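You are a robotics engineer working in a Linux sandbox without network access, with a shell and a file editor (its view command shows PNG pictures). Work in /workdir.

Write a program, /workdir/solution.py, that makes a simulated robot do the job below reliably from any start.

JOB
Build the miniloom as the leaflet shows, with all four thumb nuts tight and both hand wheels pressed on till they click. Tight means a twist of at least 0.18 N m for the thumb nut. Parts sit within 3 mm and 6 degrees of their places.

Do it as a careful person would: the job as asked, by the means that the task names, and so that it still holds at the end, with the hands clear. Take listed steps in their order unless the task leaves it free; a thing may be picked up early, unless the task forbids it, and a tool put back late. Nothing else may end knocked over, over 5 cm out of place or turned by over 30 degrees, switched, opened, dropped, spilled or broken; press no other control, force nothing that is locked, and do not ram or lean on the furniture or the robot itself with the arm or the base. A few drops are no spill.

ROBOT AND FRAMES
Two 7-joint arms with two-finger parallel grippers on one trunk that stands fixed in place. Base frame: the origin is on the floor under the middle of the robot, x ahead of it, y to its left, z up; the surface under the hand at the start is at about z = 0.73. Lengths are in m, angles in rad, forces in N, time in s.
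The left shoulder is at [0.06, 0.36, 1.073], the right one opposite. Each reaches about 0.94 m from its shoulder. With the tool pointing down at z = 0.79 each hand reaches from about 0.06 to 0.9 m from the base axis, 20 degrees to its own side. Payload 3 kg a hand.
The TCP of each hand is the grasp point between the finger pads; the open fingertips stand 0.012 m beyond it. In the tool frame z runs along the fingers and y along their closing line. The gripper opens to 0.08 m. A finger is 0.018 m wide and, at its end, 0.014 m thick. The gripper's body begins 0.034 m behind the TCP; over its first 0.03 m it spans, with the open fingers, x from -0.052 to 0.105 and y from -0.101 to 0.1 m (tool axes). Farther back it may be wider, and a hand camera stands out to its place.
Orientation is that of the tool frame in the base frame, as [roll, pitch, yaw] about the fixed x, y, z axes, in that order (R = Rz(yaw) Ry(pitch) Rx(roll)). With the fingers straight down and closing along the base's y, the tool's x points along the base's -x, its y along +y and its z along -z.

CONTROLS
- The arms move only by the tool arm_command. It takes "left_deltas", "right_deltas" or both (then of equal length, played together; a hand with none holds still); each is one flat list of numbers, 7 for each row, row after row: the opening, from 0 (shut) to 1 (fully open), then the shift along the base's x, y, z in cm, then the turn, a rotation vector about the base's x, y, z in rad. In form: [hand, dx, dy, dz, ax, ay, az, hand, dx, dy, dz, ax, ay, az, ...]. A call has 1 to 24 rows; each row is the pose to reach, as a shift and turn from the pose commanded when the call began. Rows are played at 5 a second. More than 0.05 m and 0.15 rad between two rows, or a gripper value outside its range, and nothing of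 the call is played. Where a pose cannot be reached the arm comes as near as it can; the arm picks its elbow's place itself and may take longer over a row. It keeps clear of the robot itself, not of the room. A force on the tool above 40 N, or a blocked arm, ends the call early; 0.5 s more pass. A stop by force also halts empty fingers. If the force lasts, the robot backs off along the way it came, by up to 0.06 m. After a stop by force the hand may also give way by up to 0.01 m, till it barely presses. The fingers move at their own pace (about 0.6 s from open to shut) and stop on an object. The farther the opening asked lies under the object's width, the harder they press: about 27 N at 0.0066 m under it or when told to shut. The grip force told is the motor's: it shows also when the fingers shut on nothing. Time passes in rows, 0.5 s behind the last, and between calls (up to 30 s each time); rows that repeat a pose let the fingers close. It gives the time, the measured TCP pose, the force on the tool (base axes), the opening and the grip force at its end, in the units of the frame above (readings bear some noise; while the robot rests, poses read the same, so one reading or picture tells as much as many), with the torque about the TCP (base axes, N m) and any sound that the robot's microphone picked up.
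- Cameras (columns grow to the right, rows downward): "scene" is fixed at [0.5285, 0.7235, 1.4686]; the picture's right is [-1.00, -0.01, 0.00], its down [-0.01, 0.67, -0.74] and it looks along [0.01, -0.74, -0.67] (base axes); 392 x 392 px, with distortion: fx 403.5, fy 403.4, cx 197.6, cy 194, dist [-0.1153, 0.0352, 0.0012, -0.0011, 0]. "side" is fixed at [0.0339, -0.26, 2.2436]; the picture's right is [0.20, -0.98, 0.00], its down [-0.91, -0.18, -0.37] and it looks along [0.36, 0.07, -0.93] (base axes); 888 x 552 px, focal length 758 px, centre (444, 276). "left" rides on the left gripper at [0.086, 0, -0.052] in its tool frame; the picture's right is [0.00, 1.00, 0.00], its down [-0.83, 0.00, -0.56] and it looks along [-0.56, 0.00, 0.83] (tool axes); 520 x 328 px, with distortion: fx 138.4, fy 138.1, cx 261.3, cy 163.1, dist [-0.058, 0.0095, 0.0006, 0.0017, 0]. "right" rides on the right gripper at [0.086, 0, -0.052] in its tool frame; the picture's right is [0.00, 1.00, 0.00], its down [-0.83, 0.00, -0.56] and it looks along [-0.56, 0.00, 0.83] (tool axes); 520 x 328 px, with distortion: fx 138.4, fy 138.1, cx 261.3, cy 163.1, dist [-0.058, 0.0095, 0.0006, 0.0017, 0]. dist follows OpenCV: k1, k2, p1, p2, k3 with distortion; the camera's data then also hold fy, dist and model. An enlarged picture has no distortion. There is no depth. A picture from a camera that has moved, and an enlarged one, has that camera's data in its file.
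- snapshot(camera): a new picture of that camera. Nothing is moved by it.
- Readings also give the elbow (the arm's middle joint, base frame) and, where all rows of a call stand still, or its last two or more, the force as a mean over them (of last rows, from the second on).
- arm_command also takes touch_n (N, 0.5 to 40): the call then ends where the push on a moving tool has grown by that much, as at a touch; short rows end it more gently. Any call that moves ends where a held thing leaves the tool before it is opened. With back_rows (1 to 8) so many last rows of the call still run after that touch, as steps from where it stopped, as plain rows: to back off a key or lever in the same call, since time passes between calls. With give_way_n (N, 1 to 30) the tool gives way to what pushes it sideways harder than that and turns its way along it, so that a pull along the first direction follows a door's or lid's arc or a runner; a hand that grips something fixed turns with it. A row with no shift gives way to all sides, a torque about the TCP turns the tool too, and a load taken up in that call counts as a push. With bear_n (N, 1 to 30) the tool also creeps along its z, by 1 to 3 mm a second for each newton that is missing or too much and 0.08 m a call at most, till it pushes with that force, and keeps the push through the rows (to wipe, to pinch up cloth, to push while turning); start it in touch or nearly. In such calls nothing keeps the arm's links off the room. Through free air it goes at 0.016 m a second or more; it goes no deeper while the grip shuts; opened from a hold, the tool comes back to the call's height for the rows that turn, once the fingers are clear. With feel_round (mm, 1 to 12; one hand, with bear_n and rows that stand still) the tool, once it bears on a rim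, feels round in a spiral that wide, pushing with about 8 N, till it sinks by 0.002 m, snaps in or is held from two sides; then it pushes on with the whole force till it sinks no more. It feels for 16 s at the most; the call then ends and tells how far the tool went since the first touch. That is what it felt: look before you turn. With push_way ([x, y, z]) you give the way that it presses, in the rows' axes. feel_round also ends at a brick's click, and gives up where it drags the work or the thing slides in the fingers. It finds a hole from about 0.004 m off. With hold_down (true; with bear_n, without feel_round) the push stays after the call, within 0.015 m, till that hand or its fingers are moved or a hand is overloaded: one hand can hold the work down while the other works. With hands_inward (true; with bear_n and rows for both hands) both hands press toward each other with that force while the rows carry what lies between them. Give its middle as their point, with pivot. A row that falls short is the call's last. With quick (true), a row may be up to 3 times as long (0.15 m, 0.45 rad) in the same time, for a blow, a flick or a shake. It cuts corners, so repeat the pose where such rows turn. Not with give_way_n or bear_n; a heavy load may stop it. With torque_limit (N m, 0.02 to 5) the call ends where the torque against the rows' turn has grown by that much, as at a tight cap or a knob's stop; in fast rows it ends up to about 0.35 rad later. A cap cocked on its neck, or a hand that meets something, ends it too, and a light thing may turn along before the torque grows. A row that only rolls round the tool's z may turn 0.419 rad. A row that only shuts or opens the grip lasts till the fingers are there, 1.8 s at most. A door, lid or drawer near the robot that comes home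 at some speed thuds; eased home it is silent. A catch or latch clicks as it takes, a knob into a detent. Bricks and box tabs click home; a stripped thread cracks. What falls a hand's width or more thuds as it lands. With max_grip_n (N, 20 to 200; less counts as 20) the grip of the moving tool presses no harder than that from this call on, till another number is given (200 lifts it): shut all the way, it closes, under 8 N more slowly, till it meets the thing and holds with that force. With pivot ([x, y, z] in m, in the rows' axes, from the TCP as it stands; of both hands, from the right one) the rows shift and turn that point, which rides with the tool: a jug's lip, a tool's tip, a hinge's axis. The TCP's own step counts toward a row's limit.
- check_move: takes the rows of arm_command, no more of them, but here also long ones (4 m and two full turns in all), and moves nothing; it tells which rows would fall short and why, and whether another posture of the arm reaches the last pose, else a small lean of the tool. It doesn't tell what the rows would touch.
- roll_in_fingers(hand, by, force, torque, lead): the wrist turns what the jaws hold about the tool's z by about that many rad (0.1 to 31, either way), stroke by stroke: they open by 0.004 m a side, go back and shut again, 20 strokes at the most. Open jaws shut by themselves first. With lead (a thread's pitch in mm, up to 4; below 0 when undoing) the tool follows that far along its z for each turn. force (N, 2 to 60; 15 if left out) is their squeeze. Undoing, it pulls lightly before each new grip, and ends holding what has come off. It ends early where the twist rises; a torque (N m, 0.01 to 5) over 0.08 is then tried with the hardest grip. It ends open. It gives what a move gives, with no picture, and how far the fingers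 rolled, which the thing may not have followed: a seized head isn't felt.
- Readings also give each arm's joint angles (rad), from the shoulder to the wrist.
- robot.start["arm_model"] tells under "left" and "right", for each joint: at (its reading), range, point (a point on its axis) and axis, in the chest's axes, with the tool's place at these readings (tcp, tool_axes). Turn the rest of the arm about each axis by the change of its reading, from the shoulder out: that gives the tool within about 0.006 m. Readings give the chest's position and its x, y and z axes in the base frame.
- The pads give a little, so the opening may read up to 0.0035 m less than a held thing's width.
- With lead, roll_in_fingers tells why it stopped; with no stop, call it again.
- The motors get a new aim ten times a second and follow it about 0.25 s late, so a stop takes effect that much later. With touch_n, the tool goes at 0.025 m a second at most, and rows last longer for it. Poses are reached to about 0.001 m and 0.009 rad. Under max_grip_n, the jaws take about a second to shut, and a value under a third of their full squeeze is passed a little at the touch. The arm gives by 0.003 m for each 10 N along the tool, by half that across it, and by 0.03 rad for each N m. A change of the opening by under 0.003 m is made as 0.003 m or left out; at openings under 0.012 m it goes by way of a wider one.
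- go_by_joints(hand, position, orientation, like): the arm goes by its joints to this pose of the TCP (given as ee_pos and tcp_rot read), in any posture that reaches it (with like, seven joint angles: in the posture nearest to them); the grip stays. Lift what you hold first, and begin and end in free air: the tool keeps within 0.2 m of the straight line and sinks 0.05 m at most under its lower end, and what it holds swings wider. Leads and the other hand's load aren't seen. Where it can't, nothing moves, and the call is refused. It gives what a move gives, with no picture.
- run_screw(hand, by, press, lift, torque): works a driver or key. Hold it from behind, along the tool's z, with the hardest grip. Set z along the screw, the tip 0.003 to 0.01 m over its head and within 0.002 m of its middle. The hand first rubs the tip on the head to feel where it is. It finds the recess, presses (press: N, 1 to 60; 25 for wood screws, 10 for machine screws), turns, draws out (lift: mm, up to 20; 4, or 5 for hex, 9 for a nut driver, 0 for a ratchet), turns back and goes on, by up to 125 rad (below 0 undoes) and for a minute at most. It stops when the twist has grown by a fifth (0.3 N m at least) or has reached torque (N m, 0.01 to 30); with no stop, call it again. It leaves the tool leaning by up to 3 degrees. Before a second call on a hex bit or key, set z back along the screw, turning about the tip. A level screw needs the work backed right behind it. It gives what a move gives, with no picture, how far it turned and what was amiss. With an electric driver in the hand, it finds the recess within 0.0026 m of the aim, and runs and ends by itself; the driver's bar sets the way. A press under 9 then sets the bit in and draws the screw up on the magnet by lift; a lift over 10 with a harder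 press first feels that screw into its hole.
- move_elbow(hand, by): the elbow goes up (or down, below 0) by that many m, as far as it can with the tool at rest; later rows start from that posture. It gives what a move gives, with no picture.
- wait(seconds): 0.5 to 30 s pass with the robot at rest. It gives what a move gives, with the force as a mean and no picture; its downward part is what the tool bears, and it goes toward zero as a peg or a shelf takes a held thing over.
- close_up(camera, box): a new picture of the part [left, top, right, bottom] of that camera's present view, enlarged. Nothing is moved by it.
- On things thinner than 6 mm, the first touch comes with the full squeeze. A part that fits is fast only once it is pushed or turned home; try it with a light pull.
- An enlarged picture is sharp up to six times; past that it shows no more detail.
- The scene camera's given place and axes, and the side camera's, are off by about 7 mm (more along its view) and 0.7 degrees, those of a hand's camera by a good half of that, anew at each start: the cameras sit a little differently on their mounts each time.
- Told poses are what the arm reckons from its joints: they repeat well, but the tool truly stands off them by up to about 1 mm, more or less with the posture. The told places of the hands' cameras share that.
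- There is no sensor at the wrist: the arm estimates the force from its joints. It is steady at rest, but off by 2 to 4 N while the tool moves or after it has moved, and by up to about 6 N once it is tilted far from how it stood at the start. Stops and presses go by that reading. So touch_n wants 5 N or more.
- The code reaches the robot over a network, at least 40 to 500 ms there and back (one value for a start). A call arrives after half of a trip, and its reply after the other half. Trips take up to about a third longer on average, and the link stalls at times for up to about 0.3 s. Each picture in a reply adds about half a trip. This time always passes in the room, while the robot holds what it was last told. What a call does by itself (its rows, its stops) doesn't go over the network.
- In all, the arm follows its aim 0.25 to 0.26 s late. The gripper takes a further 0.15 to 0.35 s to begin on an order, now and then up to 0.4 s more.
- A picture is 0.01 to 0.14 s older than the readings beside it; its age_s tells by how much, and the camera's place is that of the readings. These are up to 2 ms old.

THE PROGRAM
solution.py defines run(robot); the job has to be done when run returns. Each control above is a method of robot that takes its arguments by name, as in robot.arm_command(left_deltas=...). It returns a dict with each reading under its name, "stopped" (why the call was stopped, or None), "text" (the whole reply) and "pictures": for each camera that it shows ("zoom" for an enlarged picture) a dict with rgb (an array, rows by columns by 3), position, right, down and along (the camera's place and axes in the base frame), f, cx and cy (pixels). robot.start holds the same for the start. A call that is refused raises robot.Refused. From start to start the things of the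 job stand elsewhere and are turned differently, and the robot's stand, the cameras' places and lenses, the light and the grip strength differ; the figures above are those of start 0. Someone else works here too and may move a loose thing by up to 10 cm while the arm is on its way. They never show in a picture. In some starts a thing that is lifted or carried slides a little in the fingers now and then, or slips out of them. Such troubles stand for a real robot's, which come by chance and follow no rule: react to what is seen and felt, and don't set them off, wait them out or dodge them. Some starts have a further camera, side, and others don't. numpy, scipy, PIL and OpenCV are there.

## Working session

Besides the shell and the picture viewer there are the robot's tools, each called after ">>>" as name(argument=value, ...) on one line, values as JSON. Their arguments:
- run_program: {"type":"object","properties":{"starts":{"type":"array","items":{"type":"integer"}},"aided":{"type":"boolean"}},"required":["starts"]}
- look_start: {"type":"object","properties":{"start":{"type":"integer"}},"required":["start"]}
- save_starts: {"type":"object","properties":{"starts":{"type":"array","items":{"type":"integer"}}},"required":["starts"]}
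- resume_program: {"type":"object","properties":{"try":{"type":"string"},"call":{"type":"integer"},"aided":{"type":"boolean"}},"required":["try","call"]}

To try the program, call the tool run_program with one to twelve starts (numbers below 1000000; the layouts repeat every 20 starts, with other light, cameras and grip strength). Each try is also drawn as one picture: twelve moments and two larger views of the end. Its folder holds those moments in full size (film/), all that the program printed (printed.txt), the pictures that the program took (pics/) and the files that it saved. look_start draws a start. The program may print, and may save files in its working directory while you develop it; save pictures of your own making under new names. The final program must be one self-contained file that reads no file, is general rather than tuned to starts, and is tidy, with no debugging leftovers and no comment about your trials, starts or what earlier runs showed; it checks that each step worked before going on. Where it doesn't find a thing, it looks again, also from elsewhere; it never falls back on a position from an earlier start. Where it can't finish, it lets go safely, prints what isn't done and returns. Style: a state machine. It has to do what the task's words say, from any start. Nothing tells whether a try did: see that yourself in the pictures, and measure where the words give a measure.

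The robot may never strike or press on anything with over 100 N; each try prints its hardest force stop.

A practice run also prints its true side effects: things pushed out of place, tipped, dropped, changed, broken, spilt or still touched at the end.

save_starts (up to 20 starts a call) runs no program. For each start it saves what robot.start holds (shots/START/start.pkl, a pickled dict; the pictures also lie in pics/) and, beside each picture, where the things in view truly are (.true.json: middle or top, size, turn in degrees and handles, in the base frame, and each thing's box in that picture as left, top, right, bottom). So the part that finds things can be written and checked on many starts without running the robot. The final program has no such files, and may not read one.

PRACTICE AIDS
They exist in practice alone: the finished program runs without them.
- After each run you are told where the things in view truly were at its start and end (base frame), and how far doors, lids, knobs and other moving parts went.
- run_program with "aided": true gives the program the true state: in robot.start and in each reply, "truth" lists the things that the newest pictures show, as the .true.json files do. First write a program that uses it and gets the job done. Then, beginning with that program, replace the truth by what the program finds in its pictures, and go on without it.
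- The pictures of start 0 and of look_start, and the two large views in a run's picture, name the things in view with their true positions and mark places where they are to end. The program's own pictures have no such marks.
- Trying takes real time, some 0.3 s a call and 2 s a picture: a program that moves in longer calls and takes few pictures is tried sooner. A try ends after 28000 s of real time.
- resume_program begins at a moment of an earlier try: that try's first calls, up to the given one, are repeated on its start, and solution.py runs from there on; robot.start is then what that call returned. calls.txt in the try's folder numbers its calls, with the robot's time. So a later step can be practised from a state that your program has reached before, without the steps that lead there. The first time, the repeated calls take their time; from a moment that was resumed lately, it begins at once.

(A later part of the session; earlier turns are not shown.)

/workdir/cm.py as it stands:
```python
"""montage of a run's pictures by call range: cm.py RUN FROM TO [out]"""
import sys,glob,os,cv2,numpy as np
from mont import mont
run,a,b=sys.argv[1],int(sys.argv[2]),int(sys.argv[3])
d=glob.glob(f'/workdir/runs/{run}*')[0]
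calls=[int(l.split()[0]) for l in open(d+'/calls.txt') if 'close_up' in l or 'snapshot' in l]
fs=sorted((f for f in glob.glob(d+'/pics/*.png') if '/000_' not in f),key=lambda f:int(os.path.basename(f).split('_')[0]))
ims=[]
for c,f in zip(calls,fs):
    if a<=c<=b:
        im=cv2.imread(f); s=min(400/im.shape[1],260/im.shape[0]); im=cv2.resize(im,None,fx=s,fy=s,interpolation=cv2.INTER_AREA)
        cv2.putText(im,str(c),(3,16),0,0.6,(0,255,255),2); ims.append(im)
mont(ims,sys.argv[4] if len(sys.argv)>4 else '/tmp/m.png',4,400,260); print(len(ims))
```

View /workdir/runs/054_start487/film.png

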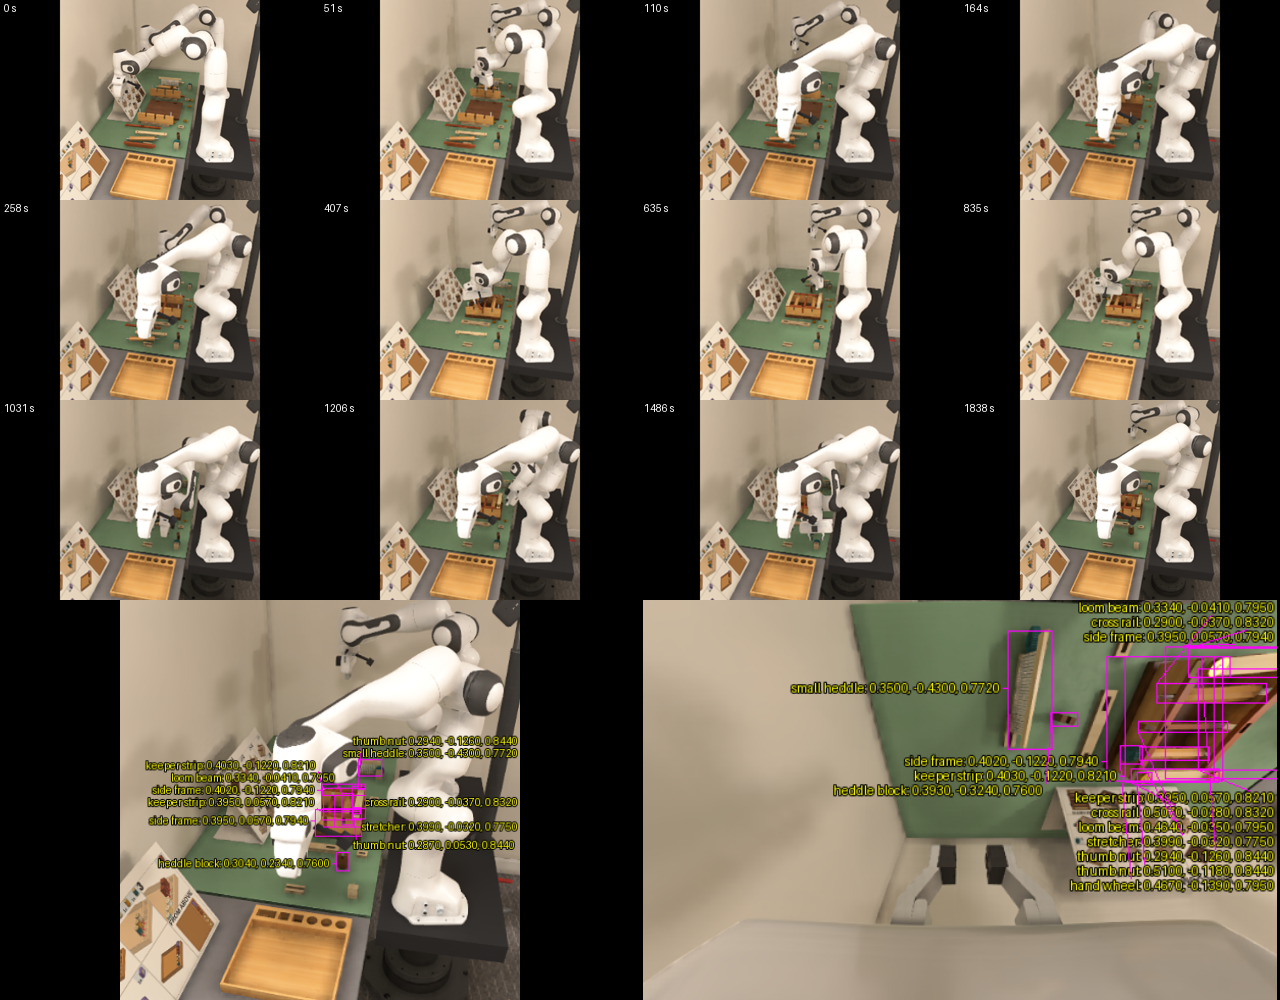

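```bash
cd /workdir && grep -n "approach" runs/054_start487/log.txt | cut -c1-170; n=$(grep -n "approach == .* wheel" runs/054_start487/log.txt | head -1 | cut -d: -f1); sed -n "$n,\$p" runs/054_start487/log.txt | grep -v "^   loom\|^   held" | cut -c1-200 | head -130
```

```text
6:56 t98 r130 approach == right frame mid 20 pitch 0 cost 0.5 from [25.0, -180.0, -4.0] to [0.0, -90.0, 0.0] 
39:82 t168 r198 approach == left frame mid 20 pitch 0 cost 0.5 from [25.0, 180.0, -4.0] to [-10.0, 91.0, 1.0] 
58:103 t210 r232 approach == left stretcher mid -20 pitch 0 cost 0.6 from [67.0, 429.0, 10.0] to [-7.0, 1.0, 40.0] 
83:132 t266 r274 approach == left beam mid -10 pitch 0 cost 0.5 from [70.0, 363.0, -7.0] to [-72.0, -2.0, 46.0] 
104:152 t305 r307 approach == right heddle mid -25 pitch 0 cost 1.6 from [25.0, -403.0, 65.0] to [-55.0, -403.0, 65.0] ASIDE
114:167 t338 r325 approach == right beam mid 50 pitch 0 cost 1.8 from [38.0, -351.0, -7.0] to [58.0, 4.0, 46.0] 
133:188 t378 r365 approach == left keeper mid -45 pitch 0 cost 1.6 from [103.0, 229.0, -15.0] to [-11.0, 90.0, 72.0] 
155:211 t427 r416 approach == right keeper mid -30 pitch 0 cost 1.9 from [-5.0, -230.0, -15.0] to [-3.0, -90.0, 71.0] 
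156:   reach: left hand out of reach, approached as far as the arm can: row 1
178:238 t484 r473 approach == left rail mid -12 pitch 0 cost 0.5 from [29.0, 292.0, -14.0] to [-114.0, -4.0, 82.0] 
200:262 t530 r520 approach == right rail mid -60 pitch 0 cost 2.1 from [8.0, -501.0, -14.0] to [101.0, 5.0, 83.0] 
214:   reach: right hand out of reach, approached as far as the arm can: row 1
218:287 t581 r554 approach == right rail mid -60 pitch 0 cost 1.8 from [17.0, -446.0, -14.0] to [101.0, 5.0, 83.0] 
238:309 t624 r613 approach == left nut mid 0 pitch 0 cost 1.2 from [-190.0, -184.0, -14.0] to [-118.0, 86.0, 94.0] 
290:399 t812 r1035 approach == left nut mid 0 pitch 0 cost 2.2 from [-186.0, -88.0, -14.0] to [97.0, 95.0, 94.0] 
338:481 t975 r1351 approach == left nut mid 1 pitch -30 cost 2.6 from [-100.0, 139.0, -14.0] to [-72.0, 268.0, -14.0] ASIDE
351:498 t1008 r1373 approach == right nut mid 0 pitch 0 cost 1.2 from [-72.0, 268.0, -14.0] to [104.0, -85.0, 94.0] 
403:588 t1199 r1742 approach == right nut mid 0 pitch -30 cost 2.1 from [-176.0, 110.0, -14.0] to [-82.0, 268.0, -14.0] ASIDE
409:   reach: right hand out of reach, approached as far as the arm can: row 1
417:607 t1238 r1771 approach == right nut mid 0 pitch 0 cost 1.7 from [-82.0, 268.0, -14.0] to [-111.0, -93.0, 94.0] 
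476:700 t1427 r2151 approach == right block mid 0 pitch 0 cost 0.7 from [-155.0, 327.0, -11.0] to [-102.0, 268.0, -11.0] ASIDE
478:   reach: right hand out of reach, approached as far as the arm can: row 1
484:   reach: right hand out of reach, approached as far as the arm can: row 1
485:   reach: right hand out of reach, approached as far as the arm can: row 1
493:723 t1465 r2194 approach == right wheel mid -6 pitch -30 cost 1.3 from [-155.0, 378.0, 11.0] to [62.0, -102.0, 45.0] 
497:728 t1471 r2197 approach == right wheel mid -5 pitch -37 cost 1.5 from [-155.0, 378.0, 11.0] to [62.0, -102.0, 45.0] 
501:733 t1474 r2199 approach == right wheel mid -6 pitch -29 cost 1.7 from [-155.0, 378.0, 11.0] to [62.0, -102.0, 45.0] 
505:737 t1476 r2201 approach == right wheel mid -6 pitch -29 cost 1.8 from [-155.0, 378.0, 11.0] to [62.0, -102.0, 45.0] 
512:   reach: right hand out of reach, approached as far as the arm can: row 1
513:   reach: right hand out of reach, approached as far as the arm can: row 1
528:776 t1547 r2378 approach == right heddle mid -25 pitch 0 cost 1.6 from [-55.0, -403.0, 65.0] to [60.0, -403.0, 65.0] ASIDE
529:   reach: left hand out of reach, approached as far as the arm can: row 1
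534:   reach: right hand out of reach, approached as far as the arm can: row 1
544:   reach: left hand out of reach, approached as far as the arm can: row 1
545:   reach: right hand out of reach, approached as far as the arm can: row 1
557:   reach: left hand out of reach, approached as far as the arm can: row 1
558:   reach: left hand out of reach, approached as far as the arm can: row 1
565:   reach: right hand out of reach, approached as far as the arm can: row 1
570:   reach: right hand out of reach, approached as far as the arm can: row 1
575:   reach: right hand out of reach, approached as far as the arm can: row 1
576:   reach: right hand out of reach, approached as far as the arm can: row 1
581:   reach: right hand out of reach, approached as far as the arm can: row 1
582:   reach: right hand out of reach, approached as far as the arm can: row 1
587:   reach: right hand out of reach, approached as far as the arm can: row 1
588:   reach: right hand out of reach, approached as far as the arm can: row 1
723 t1465 r2194 approach == right wheel mid -6 pitch -30 cost 1.3 from [-155.0, 378.0, 11.0] to [62.0, -102.0, 45.0] 
   check: right hand would fall short: row 5 (row 5: the arm would meet the robot's body; short by 0.037 m and 0.0 rad; no clear posture reaches the last pose from here; it does with the tool turned b
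   check: right hand would fall short: row 4 (row 4: the arm would meet the robot's body; short by 0.036 m and 0.0 rad; no clear posture reaches the last pose from here; it does with the tool turned b
728 t1471 r2197 plan 
728 t1471 r2197 approach == right wheel mid -5 pitch -37 cost 1.5 from [-155.0, 378.0, 11.0] to [62.0, -102.0, 45.0] 
   check: right hand would fall short: row 4 (row 4: the arm would meet the robot's body; short by 0.034 m and 0.0 rad; no clear posture reaches the last pose from here; it does with the tool turned b
   check: right hand would fall short: row 4 (row 4: the arm would meet the robot's body; short by 0.032 m and 0.0 rad; no clear posture reaches the last pose from here; it does with the tool turned b
733 t1474 r2199 plan 
733 t1474 r2199 approach == right wheel mid -6 pitch -29 cost 1.7 from [-155.0, 378.0, 11.0] to [62.0, -102.0, 45.0] 
   check: right hand would fall short: row 3, 4 (row 3: the arm would meet the robot's body; short by 0.014 m and 0.0 rad; no clear posture reaches the last pose from here; it does with the tool turne
   check: right hand would fall short: row 3, 4 (row 3: the arm would meet the robot's body; short by 0.014 m and 0.0 rad; no clear posture reaches the last pose from here; it does with the tool turne
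737 t1476 r2200 plan 
737 t1476 r2201 approach == right wheel mid -6 pitch -29 cost 1.8 from [-155.0, 378.0, 11.0] to [62.0, -102.0, 45.0] 
742 t1482 r2204 inspect  q [0.9, 0.8, 0.5, 1.8, 0.2, 0.2, -0.6]
   locate wheel [0.82, 0.82, 0.94] [0.0, 1.6, -0.1, -0.0, -0.0, 2.4]
744 t1482 r2205 grasp 
747 t1490 r2209 lift 
748 t1492 r2211 carry 
748 t1492 r2211 sight short -470.6 err [-199.4, -7.4, -34.0, -4.4, 168.9, -22.6] F [-0.7, -1.3, -2.0] w 41.0
   reach: right hand out of reach, approached as far as the arm can: row 1
   reach: right hand out of reach, approached as far as the arm can: row 1
755 t1507 r2227 brace short 32.1 err [0.2, 0.0, 0.8, -5.4, 2.4, 9.4] F [-0.3, -1.6, -1.4] w 41.0
760 t1524 r2263 align short 32.1 err [0.2, 0.0, 0.8, -5.4, 2.4, 9.4] F [-0.3, -1.6, -1.4] w 41.0
763 t1527 r2278 insert short 15.4 err [-0.3, -0.0, -0.1, -2.8, -7.6, 4.7] F [0.2, -1.8, -2.0] w 41.0 q [-0.4, 0.4, 0.7, 2.5, 1.0, 0.3, -2.3]
764 t1530 r2291 press short -2.2 err [-0.2, -0.0, 0.5, 3.9, 2.3, -1.7] F [-0.4, -1.6, -2.1] w 41.0
   heard: heard: snap
771 t1539 r2346 release short -6.2 err [0.6, 0.0, 0.2, 0.9, 2.2, 2.3] F [3.1, 0.3, -2.4] w 41.0
775 t1547 r2377 check 
776 t1547 r2378 unbend 
776 t1547 r2378 plan 
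776 t1547 r2378 approach == right heddle mid -25 pitch 0 cost 1.6 from [-55.0, -403.0, 65.0] to [60.0, -403.0, 65.0] ASIDE
   reach: left hand out of reach, approached as far as the arm can: row 1
784 t1562 r2385 inspect  q [-0.3, -0.3, 0.1, 3.0, 0.0, 0.5, -3.4]
   locate heddle [0.35, 0.48, 0.34] [-3.6, 2.6, -0.0, -0.0, 0.0, -7.3]
785 t1562 r2386 plan 
785 t1562 r2386 search 
   reach: right hand out of reach, approached as far as the arm can: row 1
   cand heddle False [0.41, 0.5, 0.2] [351.0, -439.0, 815.0] [0.0, 0.0, 1.0]
   cand heddle False [0.41, 0.5, 0.2] [351.0, -439.0, 815.0] [0.0, 0.0, 1.0]
   cand heddle True [0.41, 0.5, 0.2] [351.0, -439.0, 815.0] [0.0, 0.0, 1.0]
   cand heddle True [0.59, 0.61, 0.56] [349.0, -421.0, 812.0] [0.0, -0.0, 1.0]
   cand heddle True [0.41, 0.5, 0.2] [351.0, -439.0, 815.0] [0.0, 0.0, 1.0]
   cand heddle True [0.59, 0.61, 0.56] [349.0, -421.0, 812.0] [0.0, -0.0, 1.0]
   MISSING ['heddle'] 0
797 t1585 r2414 plan 
797 t1585 r2414 survey 
   reach: left hand out of reach, approached as far as the arm can: row 1
   reach: right hand out of reach, approached as far as the arm can: row 1
   cand heddle False [0.41, 0.46, 0.65] [565.0, -731.0, 814.0] [0.77, -0.62, 0.14]
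   cand heddle False [0.41, 0.46, 0.65] [565.0, -731.0, 814.0] [0.77, -0.62, 0.14]
   MISSING ['heddle'] 1
826 t1648 r2468 plan 
826 t1648 r2468 search 
   stop: stopped in row 5 (right hand): the force on the tool passed its limit at 40 N (the readings are from after the
   MISSING ['heddle'] 0
832 t1678 r2482 recover  q [-0.6, 0.1, -0.1, 2.1, 0.1, 0.8, -0.7]
832 t1678 r2482 unbend 
832 t1678 r2482 plan 
832 t1678 r2482 survey 
   reach: left hand out of reach, approached as far as the arm can: row 1
   reach: left hand out of reach, approached as far as the arm can: row 1
   cand heddle False [0.46, 0.55, 0.3] [263.0, -438.0, 832.0] [-1.0, 0.0, -0.0]
   cand heddle False [0.88, 0.9, 0.84] [349.0, -420.0, 813.0] [-0.02, 0.25, 0.97]
   MISSING [] 0
859 t1722 r2514 plan 
859 t1722 r2515 plan 
859 t1722 r2515 search 
   reach: right hand out of reach, approached as far as the arm can: row 1
   MISSING [] 0
868 t1745 r2529 plan 
868 t1745 r2530 plan 
868 t1745 r2530 search 
   reach: right hand out of reach, approached as far as the arm can: row 1
   MISSING [] 0
880 t1767 r2543 plan 
880 t1767 r2544 plan 
880 t1767 r2544 search 
   reach: right hand out of reach, approached as far as the arm can: row 1
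   reach: right hand out of reach, approached as far as the arm can: row 1
   MISSING [] 0
891 t1788 r2557 plan 
891 t1788 r2558 plan 
891 t1788 r2558 search 
   reach: right hand out of reach, approached as far as the arm can: row 1
   reach: right hand out of reach, approached as far as the arm can: row 1
   MISSING [] 0
902 t1810 r2571 plan 
902 t1810 r2572 plan 
902 t1810 r2572 search 
   reach: right hand out of reach, approached as far as the arm can: row 1
   reach: right hand out of reach, approached as far as the arm can: row 1
   MISSING [] 0
913 t1832 r2584 plan 
913 t1832 r2586 finish 
```

```bash
cd /workdir && python3 cm.py 054_start487 262 293 /tmp/m1.png; python3 cm.py 054_start487 776 832 /tmp/m2.png; awk '$1>=825 && $1<=833' runs/054_start487/calls.txt | tr '\n' ';'; cat src/e_bench.py
```

```text
7
17
825 1672.2 s arm_command;826 1672.4 s close_up;827 1675.2 s arm_command;828 1676.3 s arm_command;829 1676.5 s close_up;830 1678.2 s arm_command;831 1680.5 s arm_command;832 1684.0 s arm_command;833 1685.8 s move_elbow;

# ---------------------------------------------------------------- what stands where

class Body:
    """A thing of a known kind at a known pose. It unpacks as (shape, frame)."""

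    def __init__(self, kind, frame, seat=None):
        self.kind, self.shape, self.frame, self.seat = kind, SHAPES[kind], frame, seat

    def __iter__(self):
        return iter((self.shape, self.frame))

    @property
    def centre(self):
        return self.frame[:3, 3]

    @property
    def upright(self):
        return self.frame[2, 2] > 0.998

    @property
    def corners(self):
        return carry(self.frame, self.shape.corners)

    @property
    def skin(self):
        return carry(self.frame, self.shape.skin)

    def off(self, frame):
        """How many mm its ends lie from where they would in that pose."""
        ends = self.shape.corners * X
        return length(carry(frame, ends) - carry(self.frame, ends)).max() / MM


def overlaps(body, others):
    points = body.skin[::3]
    return any(length(other.centre - body.centre) < 5 * MM or length(other.centre - body.centre) < 0.45
               and other.shape.holds(carry(inverse(other.frame), points), 3.5 * MM).any() for other in others)


class Bench:
    """All that is known of the table: the plate, what stays put, and the loose and the fitted parts."""

    def __init__(self, plate):
        self.plate = Body('base', plate)
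        self.origin = pose(plate[:3, 3])
        self.fixed = [Body(kind, self.origin @ place) for kind, place in RESTS + SURROUNDINGS]
        self.rests = [(kind, self.origin @ place) for kind, place in RESTING]
        self.loose, self.fitted = [], []
        self.table = Body('table', self.origin @ at(0, 0, -PLATE))
        self.low, self.high = self.table.corners.min(0)[:2], self.table.corners.max(0)[:2]

    def bodies(self, *without):
        return [body for body in [self.plate] + self.fixed + self.fitted + self.loose if body not in without]

    def move_plate(self, frame):
        self.plate.frame = frame
        for part in self.fitted:
            part.frame = frame @ part.seat

    def seat(self, part, seat):
        part.seat = seat
        self.loose.remove(part)
        self.fitted.append(part)
        self.move_plate(levelled(self.plate.frame))

    def unseat(self, part):
        part.seat = None
        self.fitted.remove(part)
        self.loose.append(part)

    def free_seats(self, kind):
        taken = [part.seat[:3, 3] for part in self.fitted if part.kind == kind]
        return [seat for seat in SEATS[kind] if all(length(seat[:3, 3] - place) > 0.03 for place in taken)]

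    def next_kind(self):
        return next((kind for kind in SEATS if self.free_seats(kind)), None)

    def unfound(self, kind):
        return len(self.free_seats(kind)) - sum(part.kind == kind for part in self.loose)

    def when_due(self, kind):
        """The bodies that can't be moved aside when it is this kind's turn."""
        earlier = itertools.takewhile(lambda other: other != kind, SEATS)
        return [self.plate] + self.fixed + self.fitted + [
            Body(other, self.plate.frame @ seat) for other in earlier for seat in self.free_seats(other)]

    def over_plate(self, point):
        return (np.abs(carry(inverse(self.plate.frame), point)[:2]) < (0.13, 0.11)).all()


class Relief:
    """A height map of some bodies, for finding free ground and the height to travel at."""

    CELL = 5 * MM
    CORNER, SIZE = np.array([-0.1, -1.2]), (300, 480)

    def __init__(self, bodies):
        points = np.vstack([body.skin for body in bodies])
        heights = np.full(self.SIZE, TABLE_Z)
        np.maximum.at(heights, self.cells(points), points[:, 2])
        self.heights = ndimage.grey_closing(heights, 4)
        self.padded = np.maximum(ndimage.maximum_filter(heights, 9), TABLE_Z + 0.045)

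    def cells(self, points):
        cells = np.clip(np.round((points[..., :2] - self.CORNER) / self.CELL), 0, np.subtract(self.SIZE, 1))
        return cells[..., 0].astype(int), cells[..., 1].astype(int)

    def room(self, floor):
        """For each cell: how far the ground round it is level at that height."""
        return ndimage.distance_transform_edt(np.abs(self.heights - floor) < 2.5 * MM) * self.CELL

    def route(self, hand, start, goal, load=()):
        """The corners of a way up, across and down that clears everything, or None.
        `load` holds the points of what the hand carries, in the tool's frame."""
        points = np.vstack([PALM.skin, fingers(30).skin, fingers(80).skin, *load])
        routes = []
        for pulls in itertools.product((0, 0.5, 1), repeat=2):
            turns = [shifted(end, X * pull * (np.clip(end[0, 3], 0.45, 0.5) - end[0, 3]))
                     for end, pull in zip((start, goal), pulls)]
            flat = [start] + [corner for corner, pull in zip(turns, pulls) if pull] + [goal]
            height = max(self.height_for(step, points) for step in [start] + through(hand, flat, 0.025))
            corners = [eased(hand, shifted(corner, Z * max(height - corner[2, 3], 0))) for corner in flat]
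            least = min(reach_margin(hand, start), reach_margin(hand, goal), 0) - 0.003
            if all(reach_margin(hand, step) > least for step in through(hand, corners, 0.025)[1:]):
                routes.append((height + 0.01 * sum(pulls), corners + [goal]))
                if height < TABLE_Z + 0.25:
                    break
        return min(routes, key=lambda route: route[0])[1] if routes else None

    def height_for(self, tool, points):
        points = carry(tool, points)
        return tool[2, 3] + (self.padded[self.cells(points)] - points[:, 2]).max() + 0.025
```

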